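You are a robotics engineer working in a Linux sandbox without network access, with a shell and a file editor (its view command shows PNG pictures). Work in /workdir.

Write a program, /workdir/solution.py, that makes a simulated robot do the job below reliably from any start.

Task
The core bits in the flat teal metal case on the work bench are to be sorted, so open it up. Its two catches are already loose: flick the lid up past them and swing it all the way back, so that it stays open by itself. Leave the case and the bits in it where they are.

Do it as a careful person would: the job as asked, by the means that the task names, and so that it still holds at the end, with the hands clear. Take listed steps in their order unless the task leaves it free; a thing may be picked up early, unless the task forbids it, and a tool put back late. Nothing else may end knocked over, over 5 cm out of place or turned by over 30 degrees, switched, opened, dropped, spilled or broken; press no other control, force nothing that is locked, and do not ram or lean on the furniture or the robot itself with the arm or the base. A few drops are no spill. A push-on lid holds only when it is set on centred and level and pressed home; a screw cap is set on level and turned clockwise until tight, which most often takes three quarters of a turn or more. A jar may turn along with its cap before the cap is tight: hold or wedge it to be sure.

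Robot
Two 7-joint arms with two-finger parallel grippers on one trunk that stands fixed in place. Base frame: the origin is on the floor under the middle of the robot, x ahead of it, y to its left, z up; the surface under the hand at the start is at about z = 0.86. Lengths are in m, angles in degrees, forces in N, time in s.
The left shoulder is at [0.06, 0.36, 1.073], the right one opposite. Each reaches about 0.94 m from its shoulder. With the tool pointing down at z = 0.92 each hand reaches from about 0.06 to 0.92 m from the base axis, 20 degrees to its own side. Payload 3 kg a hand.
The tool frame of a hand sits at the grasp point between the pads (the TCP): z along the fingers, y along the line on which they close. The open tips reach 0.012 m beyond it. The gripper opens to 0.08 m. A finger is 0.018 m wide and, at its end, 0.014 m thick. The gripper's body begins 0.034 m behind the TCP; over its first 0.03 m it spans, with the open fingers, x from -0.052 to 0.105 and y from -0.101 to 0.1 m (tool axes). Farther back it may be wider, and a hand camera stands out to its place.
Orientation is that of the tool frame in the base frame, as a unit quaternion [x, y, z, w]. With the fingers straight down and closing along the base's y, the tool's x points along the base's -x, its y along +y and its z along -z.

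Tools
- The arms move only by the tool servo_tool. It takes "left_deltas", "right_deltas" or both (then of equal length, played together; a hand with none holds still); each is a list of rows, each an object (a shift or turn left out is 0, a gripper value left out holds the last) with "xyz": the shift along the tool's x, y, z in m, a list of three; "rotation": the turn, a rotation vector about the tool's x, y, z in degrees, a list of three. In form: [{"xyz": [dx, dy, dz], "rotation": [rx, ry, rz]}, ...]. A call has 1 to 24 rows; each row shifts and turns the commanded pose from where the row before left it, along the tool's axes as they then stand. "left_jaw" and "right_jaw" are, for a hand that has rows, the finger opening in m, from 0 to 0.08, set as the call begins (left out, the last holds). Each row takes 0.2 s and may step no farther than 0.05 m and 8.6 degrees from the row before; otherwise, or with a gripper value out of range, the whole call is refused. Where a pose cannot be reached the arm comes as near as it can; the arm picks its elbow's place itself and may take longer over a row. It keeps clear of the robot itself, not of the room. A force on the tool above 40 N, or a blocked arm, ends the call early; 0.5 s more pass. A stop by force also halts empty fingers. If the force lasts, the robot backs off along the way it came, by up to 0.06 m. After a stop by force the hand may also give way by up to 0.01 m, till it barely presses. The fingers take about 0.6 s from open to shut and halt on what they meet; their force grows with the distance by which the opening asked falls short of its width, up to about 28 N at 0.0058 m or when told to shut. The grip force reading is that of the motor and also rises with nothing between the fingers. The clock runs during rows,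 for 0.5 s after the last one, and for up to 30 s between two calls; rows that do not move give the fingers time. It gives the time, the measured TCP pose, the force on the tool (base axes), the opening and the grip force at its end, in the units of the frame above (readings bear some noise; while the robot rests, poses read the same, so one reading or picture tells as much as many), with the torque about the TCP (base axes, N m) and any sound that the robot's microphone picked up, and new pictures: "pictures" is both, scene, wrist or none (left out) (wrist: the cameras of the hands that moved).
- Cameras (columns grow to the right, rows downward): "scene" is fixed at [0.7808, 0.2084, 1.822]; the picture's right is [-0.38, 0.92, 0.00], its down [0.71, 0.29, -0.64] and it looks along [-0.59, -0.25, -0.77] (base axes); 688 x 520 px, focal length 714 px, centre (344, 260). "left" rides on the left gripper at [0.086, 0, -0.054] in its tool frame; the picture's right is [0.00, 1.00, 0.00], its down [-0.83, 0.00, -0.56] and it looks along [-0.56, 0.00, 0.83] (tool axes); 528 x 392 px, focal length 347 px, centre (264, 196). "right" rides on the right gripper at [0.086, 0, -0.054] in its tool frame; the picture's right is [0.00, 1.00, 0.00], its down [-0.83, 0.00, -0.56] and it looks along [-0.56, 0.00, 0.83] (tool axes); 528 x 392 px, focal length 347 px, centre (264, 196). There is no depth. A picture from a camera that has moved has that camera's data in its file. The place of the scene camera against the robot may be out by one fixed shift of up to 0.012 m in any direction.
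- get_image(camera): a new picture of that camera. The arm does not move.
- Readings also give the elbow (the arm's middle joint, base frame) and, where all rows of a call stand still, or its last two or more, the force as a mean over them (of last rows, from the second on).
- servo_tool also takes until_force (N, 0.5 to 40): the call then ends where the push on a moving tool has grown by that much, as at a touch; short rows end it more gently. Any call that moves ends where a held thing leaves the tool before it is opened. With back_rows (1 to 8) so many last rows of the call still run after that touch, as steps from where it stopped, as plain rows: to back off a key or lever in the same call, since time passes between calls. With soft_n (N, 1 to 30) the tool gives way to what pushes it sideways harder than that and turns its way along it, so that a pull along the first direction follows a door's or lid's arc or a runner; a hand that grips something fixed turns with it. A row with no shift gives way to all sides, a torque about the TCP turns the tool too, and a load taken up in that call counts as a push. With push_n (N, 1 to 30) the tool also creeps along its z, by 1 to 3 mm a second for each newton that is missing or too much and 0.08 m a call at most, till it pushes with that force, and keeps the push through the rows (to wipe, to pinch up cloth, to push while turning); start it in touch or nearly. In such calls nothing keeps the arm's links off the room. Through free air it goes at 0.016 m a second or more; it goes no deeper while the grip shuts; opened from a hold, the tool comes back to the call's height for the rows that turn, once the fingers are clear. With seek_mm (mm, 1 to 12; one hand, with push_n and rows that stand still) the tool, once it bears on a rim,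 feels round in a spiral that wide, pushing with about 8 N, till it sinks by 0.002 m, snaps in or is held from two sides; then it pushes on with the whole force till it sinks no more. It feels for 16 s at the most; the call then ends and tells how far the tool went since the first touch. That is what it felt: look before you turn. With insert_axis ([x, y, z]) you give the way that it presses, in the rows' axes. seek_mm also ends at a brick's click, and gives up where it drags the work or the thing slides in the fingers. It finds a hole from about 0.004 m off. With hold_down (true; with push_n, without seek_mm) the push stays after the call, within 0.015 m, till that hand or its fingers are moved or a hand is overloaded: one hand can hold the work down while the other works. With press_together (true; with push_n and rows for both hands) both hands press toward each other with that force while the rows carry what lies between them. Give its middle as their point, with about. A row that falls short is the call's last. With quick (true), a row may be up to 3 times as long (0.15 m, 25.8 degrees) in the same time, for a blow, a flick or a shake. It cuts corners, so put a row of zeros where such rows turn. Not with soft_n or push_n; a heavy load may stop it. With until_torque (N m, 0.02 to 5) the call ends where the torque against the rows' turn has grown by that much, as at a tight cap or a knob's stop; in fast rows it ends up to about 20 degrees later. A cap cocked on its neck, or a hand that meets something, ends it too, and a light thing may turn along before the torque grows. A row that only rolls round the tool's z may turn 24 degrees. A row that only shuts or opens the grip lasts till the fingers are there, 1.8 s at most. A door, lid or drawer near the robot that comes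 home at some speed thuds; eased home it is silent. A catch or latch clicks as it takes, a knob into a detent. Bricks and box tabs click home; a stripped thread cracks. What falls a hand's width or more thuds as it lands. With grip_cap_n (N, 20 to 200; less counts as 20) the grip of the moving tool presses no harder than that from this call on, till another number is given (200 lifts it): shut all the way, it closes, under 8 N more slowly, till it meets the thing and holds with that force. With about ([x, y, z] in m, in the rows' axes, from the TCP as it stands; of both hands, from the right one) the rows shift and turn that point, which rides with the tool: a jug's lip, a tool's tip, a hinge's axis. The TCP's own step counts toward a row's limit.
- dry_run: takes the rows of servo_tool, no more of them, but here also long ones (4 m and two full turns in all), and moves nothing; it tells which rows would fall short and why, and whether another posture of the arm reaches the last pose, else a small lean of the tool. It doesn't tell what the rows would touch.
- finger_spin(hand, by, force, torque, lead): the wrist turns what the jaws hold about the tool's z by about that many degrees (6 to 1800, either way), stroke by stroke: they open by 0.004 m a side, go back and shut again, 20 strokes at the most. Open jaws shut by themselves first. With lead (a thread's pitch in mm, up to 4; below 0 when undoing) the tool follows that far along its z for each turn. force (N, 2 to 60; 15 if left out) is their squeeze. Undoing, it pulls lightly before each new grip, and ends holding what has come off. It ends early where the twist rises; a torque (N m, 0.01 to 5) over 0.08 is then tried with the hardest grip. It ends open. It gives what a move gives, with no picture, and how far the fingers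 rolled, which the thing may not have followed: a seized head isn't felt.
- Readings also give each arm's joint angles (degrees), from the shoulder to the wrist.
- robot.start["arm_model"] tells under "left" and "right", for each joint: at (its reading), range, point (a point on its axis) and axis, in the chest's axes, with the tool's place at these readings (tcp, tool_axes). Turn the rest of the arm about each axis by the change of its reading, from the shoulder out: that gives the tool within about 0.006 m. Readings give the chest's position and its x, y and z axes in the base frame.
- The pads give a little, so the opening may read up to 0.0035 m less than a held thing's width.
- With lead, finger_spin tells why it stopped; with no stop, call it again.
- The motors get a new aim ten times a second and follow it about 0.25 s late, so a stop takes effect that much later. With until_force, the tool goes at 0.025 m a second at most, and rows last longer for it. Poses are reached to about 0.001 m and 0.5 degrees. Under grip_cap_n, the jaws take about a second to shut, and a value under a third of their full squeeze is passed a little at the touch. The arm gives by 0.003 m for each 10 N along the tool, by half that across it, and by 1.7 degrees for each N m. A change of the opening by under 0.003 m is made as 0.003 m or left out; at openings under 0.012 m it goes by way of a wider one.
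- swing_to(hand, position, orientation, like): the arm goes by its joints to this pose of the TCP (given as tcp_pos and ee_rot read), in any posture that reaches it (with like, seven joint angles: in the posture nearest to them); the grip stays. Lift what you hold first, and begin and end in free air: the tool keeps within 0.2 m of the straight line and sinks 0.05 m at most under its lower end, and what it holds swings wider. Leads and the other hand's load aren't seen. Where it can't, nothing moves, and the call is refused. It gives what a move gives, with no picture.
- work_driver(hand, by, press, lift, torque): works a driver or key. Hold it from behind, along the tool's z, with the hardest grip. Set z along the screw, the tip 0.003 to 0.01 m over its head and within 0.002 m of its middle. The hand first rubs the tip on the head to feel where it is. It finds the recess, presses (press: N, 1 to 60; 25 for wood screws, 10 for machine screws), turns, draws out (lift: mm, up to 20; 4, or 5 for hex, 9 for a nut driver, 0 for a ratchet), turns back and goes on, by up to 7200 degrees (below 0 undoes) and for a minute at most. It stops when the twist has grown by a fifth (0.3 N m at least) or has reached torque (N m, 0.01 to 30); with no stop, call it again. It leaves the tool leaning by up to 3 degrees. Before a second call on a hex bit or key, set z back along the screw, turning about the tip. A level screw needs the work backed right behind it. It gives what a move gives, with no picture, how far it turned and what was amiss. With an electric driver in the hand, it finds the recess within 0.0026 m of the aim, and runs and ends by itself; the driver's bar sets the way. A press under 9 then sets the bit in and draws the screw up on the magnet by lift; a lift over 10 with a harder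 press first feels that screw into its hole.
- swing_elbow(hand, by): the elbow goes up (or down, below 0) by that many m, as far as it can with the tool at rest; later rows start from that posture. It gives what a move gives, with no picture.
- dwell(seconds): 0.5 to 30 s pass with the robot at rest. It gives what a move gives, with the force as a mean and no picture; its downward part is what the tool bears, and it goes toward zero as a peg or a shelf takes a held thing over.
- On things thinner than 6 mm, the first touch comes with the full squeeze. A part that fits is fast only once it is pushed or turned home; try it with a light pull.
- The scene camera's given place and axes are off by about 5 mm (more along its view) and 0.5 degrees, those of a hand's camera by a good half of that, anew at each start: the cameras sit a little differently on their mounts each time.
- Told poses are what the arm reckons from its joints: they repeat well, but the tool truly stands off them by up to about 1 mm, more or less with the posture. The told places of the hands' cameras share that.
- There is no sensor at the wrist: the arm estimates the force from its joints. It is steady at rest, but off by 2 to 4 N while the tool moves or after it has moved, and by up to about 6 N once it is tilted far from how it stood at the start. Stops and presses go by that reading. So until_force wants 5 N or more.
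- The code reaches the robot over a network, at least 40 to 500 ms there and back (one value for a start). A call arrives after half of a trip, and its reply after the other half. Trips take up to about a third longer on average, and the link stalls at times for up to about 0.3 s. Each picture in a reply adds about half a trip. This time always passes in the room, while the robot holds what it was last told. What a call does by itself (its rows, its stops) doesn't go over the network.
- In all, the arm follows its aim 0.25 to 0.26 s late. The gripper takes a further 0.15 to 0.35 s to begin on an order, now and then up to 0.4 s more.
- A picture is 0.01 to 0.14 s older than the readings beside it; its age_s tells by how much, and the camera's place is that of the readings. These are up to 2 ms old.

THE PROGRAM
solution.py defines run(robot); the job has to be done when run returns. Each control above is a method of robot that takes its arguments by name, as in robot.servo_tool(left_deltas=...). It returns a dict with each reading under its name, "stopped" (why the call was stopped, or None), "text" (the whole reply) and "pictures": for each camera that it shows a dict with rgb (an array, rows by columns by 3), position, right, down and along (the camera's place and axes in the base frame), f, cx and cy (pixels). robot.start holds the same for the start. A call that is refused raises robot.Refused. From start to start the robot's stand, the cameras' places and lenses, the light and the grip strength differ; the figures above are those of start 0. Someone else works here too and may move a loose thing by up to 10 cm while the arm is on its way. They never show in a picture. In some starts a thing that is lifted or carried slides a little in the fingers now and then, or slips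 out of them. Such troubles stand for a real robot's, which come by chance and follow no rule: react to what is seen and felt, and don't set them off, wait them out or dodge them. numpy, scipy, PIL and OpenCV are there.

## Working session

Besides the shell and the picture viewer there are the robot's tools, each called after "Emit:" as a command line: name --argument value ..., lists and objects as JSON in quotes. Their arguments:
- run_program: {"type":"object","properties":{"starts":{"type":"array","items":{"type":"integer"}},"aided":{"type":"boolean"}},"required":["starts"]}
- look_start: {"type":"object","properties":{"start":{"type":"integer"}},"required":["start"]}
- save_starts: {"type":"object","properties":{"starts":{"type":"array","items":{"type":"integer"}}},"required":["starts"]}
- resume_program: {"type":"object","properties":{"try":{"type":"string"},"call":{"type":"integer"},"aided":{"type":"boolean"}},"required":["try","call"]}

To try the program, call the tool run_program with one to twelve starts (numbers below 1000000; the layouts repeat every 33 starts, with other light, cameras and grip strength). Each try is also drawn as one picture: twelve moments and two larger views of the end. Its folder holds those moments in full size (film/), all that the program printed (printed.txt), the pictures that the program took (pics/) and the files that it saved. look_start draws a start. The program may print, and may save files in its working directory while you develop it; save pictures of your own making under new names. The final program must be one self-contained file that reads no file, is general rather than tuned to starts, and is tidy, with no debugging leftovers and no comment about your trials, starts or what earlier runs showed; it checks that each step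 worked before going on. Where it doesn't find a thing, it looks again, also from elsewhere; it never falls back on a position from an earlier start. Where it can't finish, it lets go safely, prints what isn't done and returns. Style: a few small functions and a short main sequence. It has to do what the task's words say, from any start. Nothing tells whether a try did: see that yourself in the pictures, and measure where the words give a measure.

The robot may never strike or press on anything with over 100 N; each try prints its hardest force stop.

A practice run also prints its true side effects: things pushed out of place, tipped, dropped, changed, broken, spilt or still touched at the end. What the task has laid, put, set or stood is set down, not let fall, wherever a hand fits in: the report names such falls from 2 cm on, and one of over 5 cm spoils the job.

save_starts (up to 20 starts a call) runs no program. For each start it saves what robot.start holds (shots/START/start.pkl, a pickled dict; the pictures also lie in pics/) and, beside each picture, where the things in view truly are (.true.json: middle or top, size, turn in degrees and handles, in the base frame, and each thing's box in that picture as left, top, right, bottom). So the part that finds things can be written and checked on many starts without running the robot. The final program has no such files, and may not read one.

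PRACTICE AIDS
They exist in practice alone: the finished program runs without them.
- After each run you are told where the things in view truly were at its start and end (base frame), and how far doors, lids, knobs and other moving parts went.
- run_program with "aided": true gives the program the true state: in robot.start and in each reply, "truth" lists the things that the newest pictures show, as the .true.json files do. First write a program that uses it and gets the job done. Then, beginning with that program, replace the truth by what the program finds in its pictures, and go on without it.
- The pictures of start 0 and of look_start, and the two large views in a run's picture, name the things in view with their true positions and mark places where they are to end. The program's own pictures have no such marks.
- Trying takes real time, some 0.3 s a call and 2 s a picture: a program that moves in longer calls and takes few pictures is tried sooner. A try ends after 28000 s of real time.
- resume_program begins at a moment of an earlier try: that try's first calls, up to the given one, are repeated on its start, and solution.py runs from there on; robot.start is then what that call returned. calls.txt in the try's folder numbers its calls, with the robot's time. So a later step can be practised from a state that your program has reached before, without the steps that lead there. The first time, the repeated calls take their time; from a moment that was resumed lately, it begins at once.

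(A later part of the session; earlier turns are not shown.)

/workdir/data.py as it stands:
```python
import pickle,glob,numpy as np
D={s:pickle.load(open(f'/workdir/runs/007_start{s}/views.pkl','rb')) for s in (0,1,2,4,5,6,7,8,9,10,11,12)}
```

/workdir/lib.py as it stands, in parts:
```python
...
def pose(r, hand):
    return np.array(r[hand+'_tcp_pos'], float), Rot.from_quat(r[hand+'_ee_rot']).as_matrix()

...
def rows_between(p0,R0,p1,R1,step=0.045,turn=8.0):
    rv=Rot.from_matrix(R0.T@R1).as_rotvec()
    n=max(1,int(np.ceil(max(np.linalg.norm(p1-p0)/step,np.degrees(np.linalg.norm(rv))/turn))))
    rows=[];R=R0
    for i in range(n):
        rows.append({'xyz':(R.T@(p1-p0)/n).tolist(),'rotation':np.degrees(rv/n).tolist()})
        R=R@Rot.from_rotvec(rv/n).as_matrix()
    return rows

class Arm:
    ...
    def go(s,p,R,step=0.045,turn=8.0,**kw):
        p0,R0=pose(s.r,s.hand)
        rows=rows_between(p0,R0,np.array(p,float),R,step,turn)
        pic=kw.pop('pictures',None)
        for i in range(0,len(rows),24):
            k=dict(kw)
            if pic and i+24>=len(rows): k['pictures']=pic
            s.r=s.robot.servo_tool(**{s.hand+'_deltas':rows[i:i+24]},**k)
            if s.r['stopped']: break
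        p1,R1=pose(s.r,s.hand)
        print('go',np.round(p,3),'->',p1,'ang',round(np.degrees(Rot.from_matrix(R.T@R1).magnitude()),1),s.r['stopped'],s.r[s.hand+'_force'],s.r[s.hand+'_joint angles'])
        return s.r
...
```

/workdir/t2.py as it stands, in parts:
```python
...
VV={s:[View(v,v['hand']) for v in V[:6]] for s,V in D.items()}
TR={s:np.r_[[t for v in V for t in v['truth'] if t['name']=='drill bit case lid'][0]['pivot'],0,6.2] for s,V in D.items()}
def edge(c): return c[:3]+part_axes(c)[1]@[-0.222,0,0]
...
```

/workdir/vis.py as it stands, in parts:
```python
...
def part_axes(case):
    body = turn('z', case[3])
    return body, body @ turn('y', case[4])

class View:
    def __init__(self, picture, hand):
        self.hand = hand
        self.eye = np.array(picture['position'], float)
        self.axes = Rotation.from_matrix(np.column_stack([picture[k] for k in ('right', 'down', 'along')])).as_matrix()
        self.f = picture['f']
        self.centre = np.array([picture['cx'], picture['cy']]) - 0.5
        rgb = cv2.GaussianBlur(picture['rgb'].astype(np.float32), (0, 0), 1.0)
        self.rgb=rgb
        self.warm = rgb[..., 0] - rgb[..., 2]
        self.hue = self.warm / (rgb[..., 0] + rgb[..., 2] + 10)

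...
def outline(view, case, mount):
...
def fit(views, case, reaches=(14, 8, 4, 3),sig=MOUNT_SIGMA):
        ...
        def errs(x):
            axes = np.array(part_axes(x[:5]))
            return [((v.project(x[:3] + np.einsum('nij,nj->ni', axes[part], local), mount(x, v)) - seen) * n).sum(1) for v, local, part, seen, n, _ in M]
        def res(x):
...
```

```bash
cd /workdir; cat > solution.py <<'E'
"""Open the teal drill bit case: lift its lid past the loose catches and swing it right back.

The hand cameras find the case by fitting a model of two boxes, body and lid, to its outline.
One finger goes into the gap under the lid's front edge and lifts it. The jaws then make a loose
fork round the edge and lead it along its arc to the stop, while the other hand's camera watches.

The case's frame has its origin at the middle of the hinge, x from the front to the back, y along
the hinge and z up. The lid's frame is the same, turned about y by the lid's angle.
"""
import itertools

import cv2
import numpy as np
from scipy.ndimage import map_coordinates, uniform_filter
from scipy.optimize import least_squares
from scipy.spatial.transform import Rotation

# The case. Each box: low corner, high corner, radius of the edges.
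BODY = (np.array([-0.220, -0.205, -0.064]), np.array([0.0, 0.205, 0.0]), 0.002)
LID = (np.array([-0.222, -0.207, 0.0]), np.array([0.0, 0.207, 0.012]), 0.0045)
LID_LENGTH = -LID[0][0]
BENCH_Z = 0.86
HINGE_Z = BENCH_Z - BODY[0][2]
FULLY_OPEN = 105.0

# The hands.
SIDE = {"left": 1, "right": -1}
OTHER = {"left": "right", "right": "left"}
JAWS_OPEN, JAWS_FORK = 0.08, 0.026
TIP_LENGTH = 0.012
MOUNT_SIGMA = np.array([0.003] * 3 + [0.005] * 3)

# The way of the lifting fingertip: depths in from the lid's front edge, and lid angles.
STANDOFF, HOOK_DEPTH, FORK_DEPTH = -0.035, 0.011, 0.022
CLEARANCE = 0.005
LEAST_AJAR, ROOM_FOR_FORK, LIFTED, UPRIGHT = 4.8, 20.0, 30.0, 90.0

SEARCH_SPOTS = [(0.43, 0.0), (0.43, 0.25), (0.43, -0.25), (0.62, 0.0)]
ATTEMPTS = 4


class Setback(Exception):
    """A step did not work."""


def turn(axis, degrees):
    return Rotation.from_euler(axis, degrees, degrees=True).as_matrix()


def unit(vector):
    return vector / np.linalg.norm(vector, axis=-1, keepdims=True)


def sample(image, pixels):
    return map_coordinates(image, [pixels[..., 1], pixels[..., 0]], order=1)


# ---------------------------------------------------------------- seeing

def camera_pose(picture):
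    axes = np.column_stack([picture[name] for name in ("right", "down", "along")])
    return np.array(picture["position"], float), Rotation.from_matrix(axes).as_matrix()


class View:
    """A hand camera's picture, as maps that tell the teal case from the warm-coloured bench."""

    def __init__(self, hand, picture):
        self.hand = hand
        self.eye, self.axes = camera_pose(picture)
        self.f = picture["f"]
        self.centre = np.array([picture["cx"], picture["cy"]]) - 0.5
        red, green, blue = cv2.split(cv2.GaussianBlur(picture["rgb"].astype(np.float32), (0, 0), 1.0))
        self.warmth = red - blue
        self.tint = self.warmth / (red + blue + 10)
        self.teal = ((green > 1.05 * red + 2) & (blue > 0.8 * green)).astype(float)

    def project(self, points, mount=np.zeros(6)):
        """Pixels of points, with the camera shifted and turned on its mount."""
        seen = ((points - self.eye) @ self.axes - mount[:3]) @ Rotation.from_rotvec(mount[3:]).as_matrix()
        return self.centre + self.f * seen[..., :2] / np.maximum(seen[..., 2:], 1e-3)


class Case:
    """An estimate: hinge x, y, z, yaw, lid angle, then the mount errors of the two hand cameras."""

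    def __init__(self, values):
        self.values = np.array(values, float)
        self.hinge, self.yaw, self.angle = self.values[:3], self.values[3], self.values[4]
        self.mounts = {"left": self.values[5:11], "right": self.values[11:17]}
        self.axes = turn("z", self.yaw)
        self.part_axes = np.array([self.axes, self.axes @ turn("y", self.angle)])
        self.middle = self.hinge + self.axes @ [-LID_LENGTH / 2, 0, 0]

    def at_angle(self, angle):
        return Case(np.r_[self.values[:4], angle, self.values[5:]])

    def project(self, view, parts, points):
        """Pixels of points that are given in the frames of their parts (0: body, 1: lid)."""
        placed = self.hinge + np.einsum("nij,nj->ni", self.part_axes[parts], points)
        return view.project(placed, self.mounts[view.hand])


def box_outline(box, eye):
    """Points on a rounded box's outline as seen from the eye, their edges' ways and their normals."""
    low, high, radius = box
    found = []
    for along, sign_a, sign_b in itertools.product(range(3), (-1, 1), (-1, 1)):
        way, a, b = np.roll(np.eye(3), -along, axis=0) * [[1], [sign_a], [sign_b]]
        corner = (low + high) / 2 + (a + b) * ((high - low) / 2 - radius)
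        over_a, over_b = (eye - corner) @ a, (eye - corner) @ b
        if over_a * over_b < 0:
            normal = unit(a * abs(over_b) + b * abs(over_a))
            half = (high - low)[along] / 2 - 0.01
            found += [(corner + radius * normal + t * way, way, normal) for t in np.arange(-half, half, 0.005)]
    return np.array(found).reshape(-1, 3, 3).transpose(1, 0, 2)


def rays_meet(box, eye, points):
    with np.errstate(divide="ignore", invalid="ignore"):
        spans = (np.array(box[:2])[:, None] - eye) / (points - eye)
    return spans.min(0).max(1) < spans.max(0).min(1)


def case_outline(view, case):
    """The case's outline in a view: parts, points on them, pixels and outward normals."""
    boxes, eyes = (BODY, LID), (view.eye - case.hinge) @ case.part_axes
    size = np.array(view.warmth.shape[::-1])
    found = []
    for part in (0, 1):
        points, ways, normals = box_outline(boxes[part], eyes[part])
        parts = np.full(len(points), part)
        pixels = case.project(view, parts, points)
        across = (case.project(view, parts, points + 0.001 * ways) - pixels)[:, ::-1] * [1, -1]
        outward = case.project(view, parts, points + 0.001 * normals) - pixels
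        across *= np.sign((across * outward).sum(1, keepdims=True))
        beside = (points + 0.002 * normals) @ case.part_axes[part].T @ case.part_axes[1 - part]
        keep = ~rays_meet(boxes[1 - part], eyes[1 - part], beside)
        keep &= ((pixels > 4) & (pixels < size - 5)).all(1)
        found.append((parts[keep], points[keep], pixels[keep], unit(across[keep])))
    return [np.concatenate(column) for column in zip(*found)]


def find_edges(view, pixels, normals, reach):
    """Along each normal, the sharpest step from case to bench colour, and whether there is one."""
    steps = np.arange(-reach - 1, reach + 1.1, 0.5)
    out = normals[:, None]
    line = pixels[:, None] + steps[:, None] * out
    rise = sample(view.warmth, line + out) - sample(view.warmth, line - out)
    inside, outside = sample(view.tint, line - 3 * out), sample(view.tint, line + 3 * out)
    fits = (inside < 0.2) & (outside > 0.15) & (outside - inside > 0.15)
    rows, best = np.arange(len(pixels)), np.argmax((rise * fits)[:, 2:-2], axis=1) + 2
    before, peak, after = rise[rows, best - 2], rise[rows, best], rise[rows, best + 2]
    found = fits[rows, best] & (peak > 6) & (peak >= np.maximum(before, after))
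    shift = steps[best] + 0.5 * (before - after) / np.minimum(before - 2 * peak + after, -1e-6)
    return pixels + shift[:, None] * normals, found


def edges_met(view, case, reach):
    """For each point of the outline, whether the picture has an edge within reach pixels of it."""
    _, _, pixels, normals = case_outline(view, case)
    return find_edges(view, pixels, normals, reach)[1]


def agrees(views, case):
    met = [edges_met(view, case, 1.5) for view in views]
    return all(points.sum() >= max(25, 0.4 * len(points)) for points in met)


def fit_case(views, case, calibrate):
    """Fit the outline to the views. The height and the cameras' mounts change only to calibrate."""
    free = np.arange(17) if calibrate else np.array([0, 1, 3, 4])
    likely = np.r_[case.values[:2], HINGE_Z, case.values[3:5], np.zeros(12)]
    sigma = np.r_[0.05, 0.05, 0.005, 10, 10, MOUNT_SIGMA, MOUNT_SIGMA]

    def changed(free_values):
        values = case.values.copy()
        values[free] = free_values
        return Case(values)

    def misfit(free_values, matches, tolerance):
        trial = changed(free_values)
        errors = np.concatenate([((trial.project(view, parts, points) - edges) * normals).sum(1)
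                                 for view, parts, points, edges, normals in matches])
        robust = np.sign(errors) * tolerance * np.sqrt(np.log1p((errors / tolerance) ** 2))
        return np.r_[robust / 2, ((trial.values - likely) / sigma)[free]]

    for reach in (20, 12, 7, 4, 3):
        matches = []
        for view in views:
            parts, points, pixels, normals = case_outline(view, case)
            edges, found = find_edges(view, pixels, normals, reach)
            matches.append((view, parts[found], points[found], edges[found], normals[found]))
        case = changed(least_squares(misfit, case.values[free], x_scale=sigma[free], max_nfev=15,
                                     args=(matches, reach / 4)).x)
    return case


def follow_case(views, case, calibrate=False):
    """The case as the views show it near an estimate, whatever its lid's angle; None if they don't."""
    scan = [case.at_angle(angle) for angle in range(0, 121, 3)]
    scan.sort(key=lambda trial: -sum(edges_met(view, trial, 6).sum() for view in views))
    fits = [fit_case(views, guess, calibrate) for guess in (case, scan[0])]
    best = max(fits, key=lambda trial: sum(edges_met(view, trial, 1.5).sum() for view in views))
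    return best if agrees(views, best) else None


def guess_case(view, spot):
    """The best lid-sized teal rectangle around a spot in a view from above, or None."""
    cell = 0.005
    ticks = np.arange(-0.5, 0.5, cell)
    grid = np.stack(np.meshgrid(ticks, ticks, [0.02], indexing="ij"), axis=-1)[:, :, 0]
    size = np.round((LID[1] - LID[0])[:2] / cell).astype(int)
    best = (0.2, None)
    for yaw in range(-45, 46, 3):
        points = grid @ turn("z", yaw).T + [*spot, HINGE_Z]
        teal = sample(view.teal, view.project(points))
        score = 2 * uniform_filter(teal, size, mode="constant") - uniform_filter(teal, size + 8, mode="constant")
        if score.max() > best[0]:
            middle = points[np.unravel_index(score.argmax(), score.shape)]
            hinge = middle + turn("z", yaw) @ [LID_LENGTH / 2, 0, 0]
            best = (score.max(), Case(np.r_[hinge[:2], HINGE_Z, yaw, LEAST_AJAR, np.zeros(12)]))
    return best[1]


# ---------------------------------------------------------------- moving

def tool_pose(reading, hand):
    return np.array(reading[hand + "_tcp_pos"], float), Rotation.from_quat(reading[hand + "_ee_rot"]).as_matrix()


def rows_through(poses, step):
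    """servo_tool rows that lead from the first pose through the others."""
    rows = []
    for (start, axes), (end, end_axes) in zip(poses, poses[1:]):
        swing = Rotation.from_matrix(axes.T @ end_axes).as_rotvec(degrees=True)
        count = int(max(np.linalg.norm(end - start) / step, np.linalg.norm(swing) / 7.0)) + 1
        for _ in range(count):
            rows.append({"xyz": (axes.T @ (end - start) / count).tolist(), "rotation": (swing / count).tolist()})
            axes = axes @ Rotation.from_rotvec(swing / count, degrees=True).as_matrix()
    return rows


class Hand:
    """One arm with its gripper and camera. aim is the pose that it was last told."""

    def __init__(self, robot, name):
        self.robot, self.name, self.side = robot, name, SIDE[name]
        self.aim = tool_pose(robot.start, name)
        eye, axes = camera_pose(robot.start["pictures"][name])
        self.camera = self.aim[1].T @ (eye - self.aim[0]), self.aim[1].T @ axes

    def servo(self, rows, **options):
        try:
            return self.robot.servo_tool(**{self.name + "_deltas": rows}, **options)
        except self.robot.Refused as refusal:
            raise Setback(f"a move was refused: {refusal}") from refusal

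    def move(self, *poses, step=0.04, **options):
        """Go through the poses, and make sure that the hand arrived."""
        rows = rows_through([self.aim, *poses], step) + [{"xyz": [0, 0, 0]}]
        for first in range(0, len(rows), 24):
            reading = self.servo(rows[first:first + 24], **options)
            self.aim = tool_pose(reading, self.name)
            if reading["stopped"]:
                raise Setback(f"the {self.name} hand was stopped: {reading['stopped']}")
        place, axes = poses[-1]
        twist = np.degrees(Rotation.from_matrix(axes.T @ self.aim[1]).magnitude())
        if np.linalg.norm(place - self.aim[0]) > 0.008 or twist > 3:
            raise Setback(f"the {self.name} hand fell short")
        self.aim = poses[-1]

    def set_jaws(self, opening):
        reading = self.servo([{"xyz": [0, 0, 0]}] * 5, **{self.name + "_jaw": opening})
        if abs(reading[self.name + "_finger_gap"] - opening) > 0.005:
            raise Setback(f"the {self.name} jaws did not reach their opening")

    def point_camera(self, eye, target, right):
        along = unit(target - eye)
        down = unit(np.cross(along, right))
        axes = np.column_stack([np.cross(down, along), down, along]) @ self.camera[1].T
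        self.move((eye - axes @ self.camera[0], axes))

    def go_above(self, spot):
        target = np.array([*spot, HINGE_Z])
        self.point_camera(target + [-0.18, 0.06 * self.side, 0.53], target + [0.02, 0, 0], [0, 1, 0])

    def go_beside(self, spot):
        target = np.array([*spot, HINGE_Z])
        self.point_camera(target + [0, 0.44 * self.side, 0.41], target + [0, 0, 0.03], [self.side, 0, 0])

    def look(self):
        return View(self.name, self.robot.get_image(camera=self.name)["pictures"][self.name])


def edge_pose(hand, case, angle, depth, below, opening):
    """The tool's pose with its lower fingertip depth in from the front edge of the lid at this
    angle, and below its underside. The hand takes the middle of the edge, or as near to the robot's
    middle as the catches allow, and turns somewhat less than the lid to stay within reach."""
    pitch = np.interp(angle, [LIFTED, FULLY_OPEN], [30.0, 85.0])
    axes = case.axes @ turn("y", pitch) @ [[0, 0, 1], [hand.side, 0, 0], [0, hand.side, 0]]
    along = np.clip(-(case.hinge - LID_LENGTH * case.axes[:, 0])[1], -0.08, 0.08)
    tip = case.hinge + case.axes @ turn("y", angle) @ [depth - LID_LENGTH, along, -below]
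    return tip - axes @ [0, -hand.side * opening / 2, TIP_LENGTH], axes


def arc(start, end):
    return np.linspace(start, end, int(abs(end - start) / 3) + 2)[1:]


# ---------------------------------------------------------------- the job

def views_from_sides(hands, case):
    for hand in hands.values():
        hand.go_beside(case.middle[:2])
    return [hand.look() for hand in hands.values()]


def find_case(hands, last):
    """The case and the views of it: where it was last seen, else by a search over the bench."""
    if last:
        views = views_from_sides(hands, last)
        case = follow_case(views, last)
        if case:
            return case, views
    for spot in SEARCH_SPOTS:
        for _ in range(2):
            hand = hands["left" if spot[1] > -0.1 else "right"]
            hands[OTHER[hand.name]].go_beside(spot)
            hand.go_above(spot)
            above = hand.look()
            guess = guess_case(above, spot)
            if not guess:
                break
            views = [above] + views_from_sides(hands, guess)
            case = follow_case(views, guess, calibrate=True)
            if case:
                return case, views
            spot = guess.middle[:2]
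    raise Setback("the case was not found")


def choose_hands(hands, case):
    """The working and the watching hand. The arm whose shoulder is farther off has room to fold."""
    wrist = case.hinge - (LID_LENGTH + 0.2) * case.axes[:, 0]
    name = "left" if wrist[1] < 0.02 else "right"
    return hands[name], hands[OTHER[name]]


def check_lid(watcher, case, angle):
    """Look at the case again, and make sure that it is in its place with the lid at this angle."""
    seen = follow_case([watcher.look()], case.at_angle(angle))
    if not seen or np.linalg.norm(seen.hinge - case.hinge) > 0.015 or abs(seen.yaw - case.yaw) > 3:
        raise Setback("the case is not where it was")
    if abs(seen.angle - angle) > 6:
        raise Setback(f"the lid stands at {seen.angle:.0f} degrees, not at {angle:.0f}")
    return seen


def lift_lid(hand, watcher, case, views):
    """Slip a fingertip into the gap and lift the lid well past the catches."""
    place, axes = edge_pose(hand, case, case.angle, STANDOFF, CLEARANCE, JAWS_OPEN)
    hand.move((place + [0, 0, 0.12], axes))
    views = views + [hand.look()]
    case = fit_case(views, case, calibrate=True)
    if not agrees(views, case):
        raise Setback("the case is not where it was")
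    if case.angle < LEAST_AJAR:
        raise Setback("the gap under the lid is too narrow for a finger")

    hand.move(edge_pose(hand, case, case.angle, STANDOFF, CLEARANCE, JAWS_OPEN), until_force=12)
    if np.linalg.norm(check_lid(watcher, case, case.angle).hinge - case.hinge) > 0.004:
        raise Setback("the case is not where it was")
    hand.move(edge_pose(hand, case, case.angle, HOOK_DEPTH, CLEARANCE, JAWS_OPEN), step=0.005, until_force=10)
    hand.move(*[edge_pose(hand, case, angle, HOOK_DEPTH, 0, JAWS_OPEN) for angle in arc(case.angle, LIFTED)],
              until_force=18)
    return check_lid(watcher, case, LIFTED)


def swing_lid(hand, watcher, case):
    """Fork the lid's edge and lead it to its stop, taking fresh bearings where it stands upright."""
    hand.move(edge_pose(hand, case, case.angle, FORK_DEPTH, CLEARANCE, JAWS_FORK), until_force=15)
    hand.set_jaws(JAWS_FORK)
    if case.angle < UPRIGHT:
        hand.move(*[edge_pose(hand, case, angle, FORK_DEPTH, 0, JAWS_FORK) for angle in arc(case.angle, UPRIGHT)],
                  until_force=18)
        case = check_lid(watcher, case, UPRIGHT)
    hand.move(*[edge_pose(hand, case, angle, FORK_DEPTH, 0, JAWS_FORK) for angle in arc(case.angle, FULLY_OPEN + 0.5)],
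              step=0.003, until_force=12)


def let_go(hand, case):
    """Open the jaws and draw them off the lid's edge, straight away from the hinge."""
    hand.set_jaws(JAWS_OPEN)
    place, axes = hand.aim
    spoke = (place + axes @ [0, -hand.side * JAWS_FORK, TIP_LENGTH] - case.hinge) @ case.axes * [1, 0, 1]
    missing = LID_LENGTH - STANDOFF - np.linalg.norm(spoke)
    if missing > 0:
        hand.move((place + missing * case.axes @ unit(spoke), axes), step=0.01)


def open_lid(hands, case, views):
    hand, watcher = choose_hands(hands, case)
    try:
        if case.angle < ROOM_FOR_FORK:
            case = lift_lid(hand, watcher, case, views)
        else:
            hand.move(edge_pose(hand, case, case.angle, 1.5 * STANDOFF, CLEARANCE, JAWS_FORK))
        swing_lid(hand, watcher, case)
    finally:
        let_go(hand, case)


def run(robot):
    hands = {name: Hand(robot, name) for name in SIDE}
    case = None
    for attempts_left in range(ATTEMPTS, -1, -1):
        try:
            case, views = find_case(hands, case)
            if case.angle > FULLY_OPEN - 1.5:
                print(f"Done: the lid stays open by itself at {case.angle:.1f} degrees.")
                return
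            if attempts_left:
                open_lid(hands, case, views)
        except Setback as setback:
            print(f"Setback: {setback}.")
    print("Not done: the lid was not seen all the way back.")
E
cat > t3.py <<'E'
from solution import *
from data import D
import time
np.set_printoptions(precision=2,suppress=True,linewidth=200)
for s,V in D.items():
    tr=np.r_[[t for v in V for t in v['truth'] if t['name']=='drill bit case lid'][0]['pivot'],0,6.2]
    W=[View(v['hand'],v) for v in V]
    t=time.time(); g=guess_case(W[1],(0.43,0)); t1=time.time()
    c=follow_case(W[:3],g,True); t2=time.time()
    c2=fit_case(W[:3]+[W[4]],c,True); c3=follow_case([W[6]],c2)
    e=lambda c:(c.values[:5]-tr)*[1e3,1e3,1e3,1,1]
    print(s,e(g),e(c),e(c2),e(c3)-e(c2),np.array([edges_met(w,c2,1.5).mean() for w in W]),round(t1-t,1),round(t2-t1,1))
E
python3 t3.py
```

```text
0 [ 1.   5.  -0.   0.  -1.4] [ 0.   -1.22 -3.92  0.02 -0.04] [ 0.03 -0.97 -0.09  0.02 -0.13] [-0.8   0.3   0.    0.04  0.03] [0.8  0.85 0.67 0.82 0.76 0.55 0.8 ] 0.2 1.4
1 [-4.   0.  -0.   0.  -1.4] [ 0.4  -0.51 -0.11 -0.04 -0.14] [ 0.54 -0.41  0.23 -0.02 -0.17] [-0.13 -0.12  0.    0.03  0.02] [0.85 0.9  0.74 0.91 0.74 0.78 0.84] 0.2 1.6
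2 [-4.   0.  -0.   0.  -1.4] [-0.59 -1.08 -0.73  0.02  0.04] [-0.44 -0.96 -0.97  0.04 -0.03] [-0.21 -0.19  0.    0.    0.01] [0.88 0.83 0.68 0.84 0.74 0.52 0.87] 0.2 1.5
4 [-4.  -5.  -0.   0.  -1.4] [-1.45 -0.88  0.96 -0.16  0.3 ] [-0.94 -0.43  1.67 -0.04  0.29] [-0.05  1.27  0.    0.06 -0.32] [0.85 0.84 0.77 0.83 0.7  0.53 0.83] 0.2 1.4
5 [-9.   0.  -0.   0.  -1.4] [-0.07 -0.42  0.32  0.02  0.13] [-0.09 -0.59 -0.85  0.04  0.09] [-0.32 -0.16  0.   -0.01 -0.04] [0.84 0.83 0.69 0.83 0.75 0.54 0.84] 0.2 1.4
6 [ 1.   0.  -0.   0.  -1.4] [-0.3  -0.49 -2.94  0.03  0.17] [-0.42 -0.56 -0.83 -0.01  0.14] [-0.14 -0.73  0.   -0.02 -0.24] [0.79 0.86 0.67 0.83 0.77 0.57 0.78] 0.2 1.3
7 [-9.   5.  -0.   0.  -1.4] [-1.55 -2.73 -2.68 -0.11 -0.11] [-0.87 -2.09 -0.33 -0.03  0.01] [-0.    0.01  0.   -0.07 -0.14] [0.86 0.83 0.75 0.83 0.71 0.6  0.85] 0.2 1.4
8 [-4.   0.  -0.   0.  -1.4] [-0.73 -1.29 -0.18  0.15  0.18] [-0.89 -1.63 -1.    0.1   0.19] [ 0.34  0.2   0.   -0.09  0.22] [0.83 0.83 0.69 0.84 0.71 0.59 0.84] 0.2 1.1
9 [ 1.   5.  -0.   0.  -1.4] [ 0.61  1.44 -1.98  0.19  0.08] [ 0.48  1.34 -1.05  0.17  0.01] [-0.44  0.18  0.    0.03  0.03] [0.82 0.87 0.68 0.84 0.77 0.55 0.81] 0.1 0.8
10 [-4.   0.  -0.   0.  -1.4] [-1.41  0.14 -1.19  0.05 -0.06] [-0.9   0.47 -0.18  0.07  0.02] [-0.02 -0.04  0.   -0.01 -0.2 ] [0.85 0.85 0.67 0.84 0.76 0.63 0.83] 0.1 0.9
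11 [-4.   5.  -0.   0.  -1.4] [ 0.68 -0.61 -1.46 -0.02 -0.21] [ 0.3  -0.93 -1.24 -0.07 -0.3 ] [-1.18  1.49  0.    0.01  0.56] [0.88 0.84 0.67 0.79 0.77 0.62 0.87] 0.2 0.8
12 [ 1.  -5.  -0.   0.  -1.4] [ 0.98  0.71 -1.43 -0.1   0.03] [ 0.48  0.43 -0.06 -0.15 -0.14] [-0.31  0.15  0.    0.08 -0.05] [0.75 0.88 0.67 0.83 0.74 0.62 0.77] 0.1 0.9
```

```bash
cd /workdir && cp solution.py solution_v1.py && cat solution.py
```

```text
"""Open the teal drill bit case: lift its lid past the loose catches and swing it right back.

The hand cameras find the case by fitting a model of two boxes, body and lid, to its outline.
One finger goes into the gap under the lid's front edge and lifts it. The jaws then make a loose
fork round the edge and lead it along its arc to the stop, while the other hand's camera watches.

The case's frame has its origin at the middle of the hinge, x from the front to the back, y along
the hinge and z up. The lid's frame is the same, turned about y by the lid's angle.
"""
import itertools

import cv2
import numpy as np
from scipy.ndimage import map_coordinates, uniform_filter
from scipy.optimize import least_squares
from scipy.spatial.transform import Rotation

# The case. Each box: low corner, high corner, radius of the edges.
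BODY = (np.array([-0.220, -0.205, -0.064]), np.array([0.0, 0.205, 0.0]), 0.002)
LID = (np.array([-0.222, -0.207, 0.0]), np.array([0.0, 0.207, 0.012]), 0.0045)
LID_LENGTH = -LID[0][0]
BENCH_Z = 0.86
HINGE_Z = BENCH_Z - BODY[0][2]
FULLY_OPEN = 105.0

# The hands.
SIDE = {"left": 1, "right": -1}
OTHER = {"left": "right", "right": "left"}
JAWS_OPEN, JAWS_FORK = 0.08, 0.026
TIP_LENGTH = 0.012
MOUNT_SIGMA = np.array([0.003] * 3 + [0.005] * 3)

# The way of the lifting fingertip: depths in from the lid's front edge, and lid angles.
STANDOFF, HOOK_DEPTH, FORK_DEPTH = -0.035, 0.011, 0.022
CLEARANCE = 0.005
LEAST_AJAR, ROOM_FOR_FORK, LIFTED, UPRIGHT = 4.8, 20.0, 30.0, 90.0

SEARCH_SPOTS = [(0.43, 0.0), (0.43, 0.25), (0.43, -0.25), (0.62, 0.0)]
ATTEMPTS = 4


class Setback(Exception):
    """A step did not work."""


def turn(axis, degrees):
    return Rotation.from_euler(axis, degrees, degrees=True).as_matrix()


def unit(vector):
    return vector / np.linalg.norm(vector, axis=-1, keepdims=True)


def sample(image, pixels):
    return map_coordinates(image, [pixels[..., 1], pixels[..., 0]], order=1)


# ---------------------------------------------------------------- seeing

def camera_pose(picture):
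    axes = np.column_stack([picture[name] for name in ("right", "down", "along")])
    return np.array(picture["position"], float), Rotation.from_matrix(axes).as_matrix()


class View:
    """A hand camera's picture, as maps that tell the teal case from the warm-coloured bench."""

    def __init__(self, hand, picture):
        self.hand = hand
        self.eye, self.axes = camera_pose(picture)
        self.f = picture["f"]
        self.centre = np.array([picture["cx"], picture["cy"]]) - 0.5
        red, green, blue = cv2.split(cv2.GaussianBlur(picture["rgb"].astype(np.float32), (0, 0), 1.0))
        self.warmth = red - blue
        self.tint = self.warmth / (red + blue + 10)
        self.teal = ((green > 1.05 * red + 2) & (blue > 0.8 * green)).astype(float)

    def project(self, points, mount=np.zeros(6)):
        """Pixels of points, with the camera shifted and turned on its mount."""
        seen = ((points - self.eye) @ self.axes - mount[:3]) @ Rotation.from_rotvec(mount[3:]).as_matrix()
        return self.centre + self.f * seen[..., :2] / np.maximum(seen[..., 2:], 1e-3)


class Case:
    """An estimate: hinge x, y, z, yaw, lid angle, then the mount errors of the two hand cameras."""

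    def __init__(self, values):
        self.values = np.array(values, float)
        self.hinge, self.yaw, self.angle = self.values[:3], self.values[3], self.values[4]
        self.mounts = {"left": self.values[5:11], "right": self.values[11:17]}
        self.axes = turn("z", self.yaw)
        self.part_axes = np.array([self.axes, self.axes @ turn("y", self.angle)])
        self.middle = self.hinge + self.axes @ [-LID_LENGTH / 2, 0, 0]

    def at_angle(self, angle):
        return Case(np.r_[self.values[:4], angle, self.values[5:]])

    def project(self, view, parts, points):
        """Pixels of points that are given in the frames of their parts (0: body, 1: lid)."""
        placed = self.hinge + np.einsum("nij,nj->ni", self.part_axes[parts], points)
        return view.project(placed, self.mounts[view.hand])


def box_outline(box, eye):
    """Points on a rounded box's outline as seen from the eye, their edges' ways and their normals."""
    low, high, radius = box
    found = []
    for along, sign_a, sign_b in itertools.product(range(3), (-1, 1), (-1, 1)):
        way, a, b = np.roll(np.eye(3), -along, axis=0) * [[1], [sign_a], [sign_b]]
        corner = (low + high) / 2 + (a + b) * ((high - low) / 2 - radius)
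        over_a, over_b = (eye - corner) @ a, (eye - corner) @ b
        if over_a * over_b < 0:
            normal = unit(a * abs(over_b) + b * abs(over_a))
            half = (high - low)[along] / 2 - 0.01
            found += [(corner + radius * normal + t * way, way, normal) for t in np.arange(-half, half, 0.005)]
    return np.array(found).reshape(-1, 3, 3).transpose(1, 0, 2)


def rays_meet(box, eye, points):
    with np.errstate(divide="ignore", invalid="ignore"):
        spans = (np.array(box[:2])[:, None] - eye) / (points - eye)
    return spans.min(0).max(1) < spans.max(0).min(1)


def case_outline(view, case):
    """The case's outline in a view: parts, points on them, pixels and outward normals."""
    boxes, eyes = (BODY, LID), (view.eye - case.hinge) @ case.part_axes
    size = np.array(view.warmth.shape[::-1])
    found = []
    for part in (0, 1):
        points, ways, normals = box_outline(boxes[part], eyes[part])
        parts = np.full(len(points), part)
        pixels = case.project(view, parts, points)
        across = (case.project(view, parts, points + 0.001 * ways) - pixels)[:, ::-1] * [1, -1]
        outward = case.project(view, parts, points + 0.001 * normals) - pixels
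        across *= np.sign((across * outward).sum(1, keepdims=True))
        beside = (points + 0.002 * normals) @ case.part_axes[part].T @ case.part_axes[1 - part]
        keep = ~rays_meet(boxes[1 - part], eyes[1 - part], beside)
        keep &= ((pixels > 4) & (pixels < size - 5)).all(1)
        found.append((parts[keep], points[keep], pixels[keep], unit(across[keep])))
    return [np.concatenate(column) for column in zip(*found)]


def find_edges(view, pixels, normals, reach):
    """Along each normal, the sharpest step from case to bench colour, and whether there is one."""
    steps = np.arange(-reach - 1, reach + 1.1, 0.5)
    out = normals[:, None]
    line = pixels[:, None] + steps[:, None] * out
    rise = sample(view.warmth, line + out) - sample(view.warmth, line - out)
    inside, outside = sample(view.tint, line - 3 * out), sample(view.tint, line + 3 * out)
    fits = (inside < 0.2) & (outside > 0.15) & (outside - inside > 0.15)
    rows, best = np.arange(len(pixels)), np.argmax((rise * fits)[:, 2:-2], axis=1) + 2
    before, peak, after = rise[rows, best - 2], rise[rows, best], rise[rows, best + 2]
    found = fits[rows, best] & (peak > 6) & (peak >= np.maximum(before, after))
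    shift = steps[best] + 0.5 * (before - after) / np.minimum(before - 2 * peak + after, -1e-6)
    return pixels + shift[:, None] * normals, found


def edges_met(view, case, reach):
    """For each point of the outline, whether the picture has an edge within reach pixels of it."""
    _, _, pixels, normals = case_outline(view, case)
    return find_edges(view, pixels, normals, reach)[1]


def agrees(views, case):
    met = [edges_met(view, case, 1.5) for view in views]
    return all(points.sum() >= max(25, 0.4 * len(points)) for points in met)


def fit_case(views, case, calibrate):
    """Fit the outline to the views. The height and the cameras' mounts change only to calibrate."""
    free = np.arange(17) if calibrate else np.array([0, 1, 3, 4])
    likely = np.r_[case.values[:2], HINGE_Z, case.values[3:5], np.zeros(12)]
    sigma = np.r_[0.05, 0.05, 0.005, 10, 10, MOUNT_SIGMA, MOUNT_SIGMA]

    def changed(free_values):
        values = case.values.copy()
        values[free] = free_values
        return Case(values)

    def misfit(free_values, matches, tolerance):
        trial = changed(free_values)
        errors = np.concatenate([((trial.project(view, parts, points) - edges) * normals).sum(1)
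                                 for view, parts, points, edges, normals in matches])
        robust = np.sign(errors) * tolerance * np.sqrt(np.log1p((errors / tolerance) ** 2))
        return np.r_[robust / 2, ((trial.values - likely) / sigma)[free]]

    for reach in (20, 12, 7, 4, 3):
        matches = []
        for view in views:
            parts, points, pixels, normals = case_outline(view, case)
            edges, found = find_edges(view, pixels, normals, reach)
            matches.append((view, parts[found], points[found], edges[found], normals[found]))
        case = changed(least_squares(misfit, case.values[free], x_scale=sigma[free], max_nfev=15,
                                     args=(matches, reach / 4)).x)
    return case


def follow_case(views, case, calibrate=False):
    """The case as the views show it near an estimate, whatever its lid's angle; None if they don't."""
    scan = [case.at_angle(angle) for angle in range(0, 121, 3)]
    scan.sort(key=lambda trial: -sum(edges_met(view, trial, 6).sum() for view in views))
    fits = [fit_case(views, guess, calibrate) for guess in (case, scan[0])]
    best = max(fits, key=lambda trial: sum(edges_met(view, trial, 1.5).sum() for view in views))
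    return best if agrees(views, best) else None


def guess_case(view, spot):
    """The best lid-sized teal rectangle around a spot in a view from above, or None."""
    cell = 0.005
    ticks = np.arange(-0.5, 0.5, cell)
    grid = np.stack(np.meshgrid(ticks, ticks, [0.02], indexing="ij"), axis=-1)[:, :, 0]
    size = np.round((LID[1] - LID[0])[:2] / cell).astype(int)
    best = (0.2, None)
    for yaw in range(-45, 46, 3):
        points = grid @ turn("z", yaw).T + [*spot, HINGE_Z]
        teal = sample(view.teal, view.project(points))
        score = 2 * uniform_filter(teal, size, mode="constant") - uniform_filter(teal, size + 8, mode="constant")
        if score.max() > best[0]:
            middle = points[np.unravel_index(score.argmax(), score.shape)]
            hinge = middle + turn("z", yaw) @ [LID_LENGTH / 2, 0, 0]
            best = (score.max(), Case(np.r_[hinge[:2], HINGE_Z, yaw, LEAST_AJAR, np.zeros(12)]))
    return best[1]


# ---------------------------------------------------------------- moving

def tool_pose(reading, hand):
    return np.array(reading[hand + "_tcp_pos"], float), Rotation.from_quat(reading[hand + "_ee_rot"]).as_matrix()


def rows_through(poses, step):
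    """servo_tool rows that lead from the first pose through the others."""
    rows = []
    for (start, axes), (end, end_axes) in zip(poses, poses[1:]):
        swing = Rotation.from_matrix(axes.T @ end_axes).as_rotvec(degrees=True)
        count = int(max(np.linalg.norm(end - start) / step, np.linalg.norm(swing) / 7.0)) + 1
        for _ in range(count):
            rows.append({"xyz": (axes.T @ (end - start) / count).tolist(), "rotation": (swing / count).tolist()})
            axes = axes @ Rotation.from_rotvec(swing / count, degrees=True).as_matrix()
    return rows


class Hand:
    """One arm with its gripper and camera. aim is the pose that it was last told."""

    def __init__(self, robot, name):
        self.robot, self.name, self.side = robot, name, SIDE[name]
        self.aim = tool_pose(robot.start, name)
        eye, axes = camera_pose(robot.start["pictures"][name])
        self.camera = self.aim[1].T @ (eye - self.aim[0]), self.aim[1].T @ axes

    def servo(self, rows, **options):
        try:
            return self.robot.servo_tool(**{self.name + "_deltas": rows}, **options)
        except self.robot.Refused as refusal:
            raise Setback(f"a move was refused: {refusal}") from refusal

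    def move(self, *poses, step=0.04, **options):
        """Go through the poses, and make sure that the hand arrived."""
        rows = rows_through([self.aim, *poses], step) + [{"xyz": [0, 0, 0]}]
        for first in range(0, len(rows), 24):
            reading = self.servo(rows[first:first + 24], **options)
            self.aim = tool_pose(reading, self.name)
            if reading["stopped"]:
                raise Setback(f"the {self.name} hand was stopped: {reading['stopped']}")
        place, axes = poses[-1]
        twist = np.degrees(Rotation.from_matrix(axes.T @ self.aim[1]).magnitude())
        if np.linalg.norm(place - self.aim[0]) > 0.008 or twist > 3:
            raise Setback(f"the {self.name} hand fell short")
        self.aim = poses[-1]

    def set_jaws(self, opening):
        reading = self.servo([{"xyz": [0, 0, 0]}] * 5, **{self.name + "_jaw": opening})
        if abs(reading[self.name + "_finger_gap"] - opening) > 0.005:
            raise Setback(f"the {self.name} jaws did not reach their opening")

    def point_camera(self, eye, target, right):
        along = unit(target - eye)
        down = unit(np.cross(along, right))
        axes = np.column_stack([np.cross(down, along), down, along]) @ self.camera[1].T
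        self.move((eye - axes @ self.camera[0], axes))

    def go_above(self, spot):
        target = np.array([*spot, HINGE_Z])
        self.point_camera(target + [-0.18, 0.06 * self.side, 0.53], target + [0.02, 0, 0], [0, 1, 0])

    def go_beside(self, spot):
        target = np.array([*spot, HINGE_Z])
        self.point_camera(target + [0, 0.44 * self.side, 0.41], target + [0, 0, 0.03], [self.side, 0, 0])

    def look(self):
        return View(self.name, self.robot.get_image(camera=self.name)["pictures"][self.name])


def edge_pose(hand, case, angle, depth, below, opening):
    """The tool's pose with its lower fingertip depth in from the front edge of the lid at this
    angle, and below its underside. The hand takes the middle of the edge, or as near to the robot's
    middle as the catches allow, and turns somewhat less than the lid to stay within reach."""
    pitch = np.interp(angle, [LIFTED, FULLY_OPEN], [30.0, 85.0])
    axes = case.axes @ turn("y", pitch) @ [[0, 0, 1], [hand.side, 0, 0], [0, hand.side, 0]]
    along = np.clip(-(case.hinge - LID_LENGTH * case.axes[:, 0])[1], -0.08, 0.08)
    tip = case.hinge + case.axes @ turn("y", angle) @ [depth - LID_LENGTH, along, -below]
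    return tip - axes @ [0, -hand.side * opening / 2, TIP_LENGTH], axes


def arc(start, end):
    return np.linspace(start, end, int(abs(end - start) / 3) + 2)[1:]


# ---------------------------------------------------------------- the job

def views_from_sides(hands, case):
    for hand in hands.values():
        hand.go_beside(case.middle[:2])
    return [hand.look() for hand in hands.values()]


def find_case(hands, last):
    """The case and the views of it: where it was last seen, else by a search over the bench."""
    if last:
        views = views_from_sides(hands, last)
        case = follow_case(views, last)
        if case:
            return case, views
    for spot in SEARCH_SPOTS:
        for _ in range(2):
            hand = hands["left" if spot[1] > -0.1 else "right"]
            hands[OTHER[hand.name]].go_beside(spot)
            hand.go_above(spot)
            above = hand.look()
            guess = guess_case(above, spot)
            if not guess:
                break
            views = [above] + views_from_sides(hands, guess)
            case = follow_case(views, guess, calibrate=True)
            if case:
                return case, views
            spot = guess.middle[:2]
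    raise Setback("the case was not found")


def choose_hands(hands, case):
    """The working and the watching hand. The arm whose shoulder is farther off has room to fold."""
    wrist = case.hinge - (LID_LENGTH + 0.2) * case.axes[:, 0]
    name = "left" if wrist[1] < 0.02 else "right"
    return hands[name], hands[OTHER[name]]


def check_lid(watcher, case, angle):
    """Look at the case again, and make sure that it is in its place with the lid at this angle."""
    seen = follow_case([watcher.look()], case.at_angle(angle))
    if not seen or np.linalg.norm(seen.hinge - case.hinge) > 0.015 or abs(seen.yaw - case.yaw) > 3:
        raise Setback("the case is not where it was")
    if abs(seen.angle - angle) > 6:
        raise Setback(f"the lid stands at {seen.angle:.0f} degrees, not at {angle:.0f}")
    return seen


def lift_lid(hand, watcher, case, views):
    """Slip a fingertip into the gap and lift the lid well past the catches."""
    place, axes = edge_pose(hand, case, case.angle, STANDOFF, CLEARANCE, JAWS_OPEN)
    hand.move((place + [0, 0, 0.12], axes))
    views = views + [hand.look()]
    case = fit_case(views, case, calibrate=True)
    if not agrees(views, case):
        raise Setback("the case is not where it was")
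    if case.angle < LEAST_AJAR:
        raise Setback("the gap under the lid is too narrow for a finger")

    hand.move(edge_pose(hand, case, case.angle, STANDOFF, CLEARANCE, JAWS_OPEN), until_force=12)
    if np.linalg.norm(check_lid(watcher, case, case.angle).hinge - case.hinge) > 0.004:
        raise Setback("the case is not where it was")
    hand.move(edge_pose(hand, case, case.angle, HOOK_DEPTH, CLEARANCE, JAWS_OPEN), step=0.005, until_force=10)
    hand.move(*[edge_pose(hand, case, angle, HOOK_DEPTH, 0, JAWS_OPEN) for angle in arc(case.angle, LIFTED)],
              until_force=18)
    return check_lid(watcher, case, LIFTED)


def swing_lid(hand, watcher, case):
    """Fork the lid's edge and lead it to its stop, taking fresh bearings where it stands upright."""
    hand.move(edge_pose(hand, case, case.angle, FORK_DEPTH, CLEARANCE, JAWS_FORK), until_force=15)
    hand.set_jaws(JAWS_FORK)
    if case.angle < UPRIGHT:
        hand.move(*[edge_pose(hand, case, angle, FORK_DEPTH, 0, JAWS_FORK) for angle in arc(case.angle, UPRIGHT)],
                  until_force=18)
        case = check_lid(watcher, case, UPRIGHT)
    hand.move(*[edge_pose(hand, case, angle, FORK_DEPTH, 0, JAWS_FORK) for angle in arc(case.angle, FULLY_OPEN + 0.5)],
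              step=0.003, until_force=12)


def let_go(hand, case):
    """Open the jaws and draw them off the lid's edge, straight away from the hinge."""
    hand.set_jaws(JAWS_OPEN)
    place, axes = hand.aim
    spoke = (place + axes @ [0, -hand.side * JAWS_FORK, TIP_LENGTH] - case.hinge) @ case.axes * [1, 0, 1]
    missing = LID_LENGTH - STANDOFF - np.linalg.norm(spoke)
    if missing > 0:
        hand.move((place + missing * case.axes @ unit(spoke), axes), step=0.01)


def open_lid(hands, case, views):
    hand, watcher = choose_hands(hands, case)
    try:
        if case.angle < ROOM_FOR_FORK:
            case = lift_lid(hand, watcher, case, views)
        else:
            hand.move(edge_pose(hand, case, case.angle, 1.5 * STANDOFF, CLEARANCE, JAWS_FORK))
        swing_lid(hand, watcher, case)
    finally:
        let_go(hand, case)


def run(robot):
    hands = {name: Hand(robot, name) for name in SIDE}
    case = None
    for attempts_left in range(ATTEMPTS, -1, -1):
        try:
            case, views = find_case(hands, case)
            if case.angle > FULLY_OPEN - 1.5:
                print(f"Done: the lid stays open by itself at {case.angle:.1f} degrees.")
                return
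            if attempts_left:
                open_lid(hands, case, views)
        except Setback as setback:
            print(f"Setback: {setback}.")
    print("Not done: the lid was not seen all the way back.")
```

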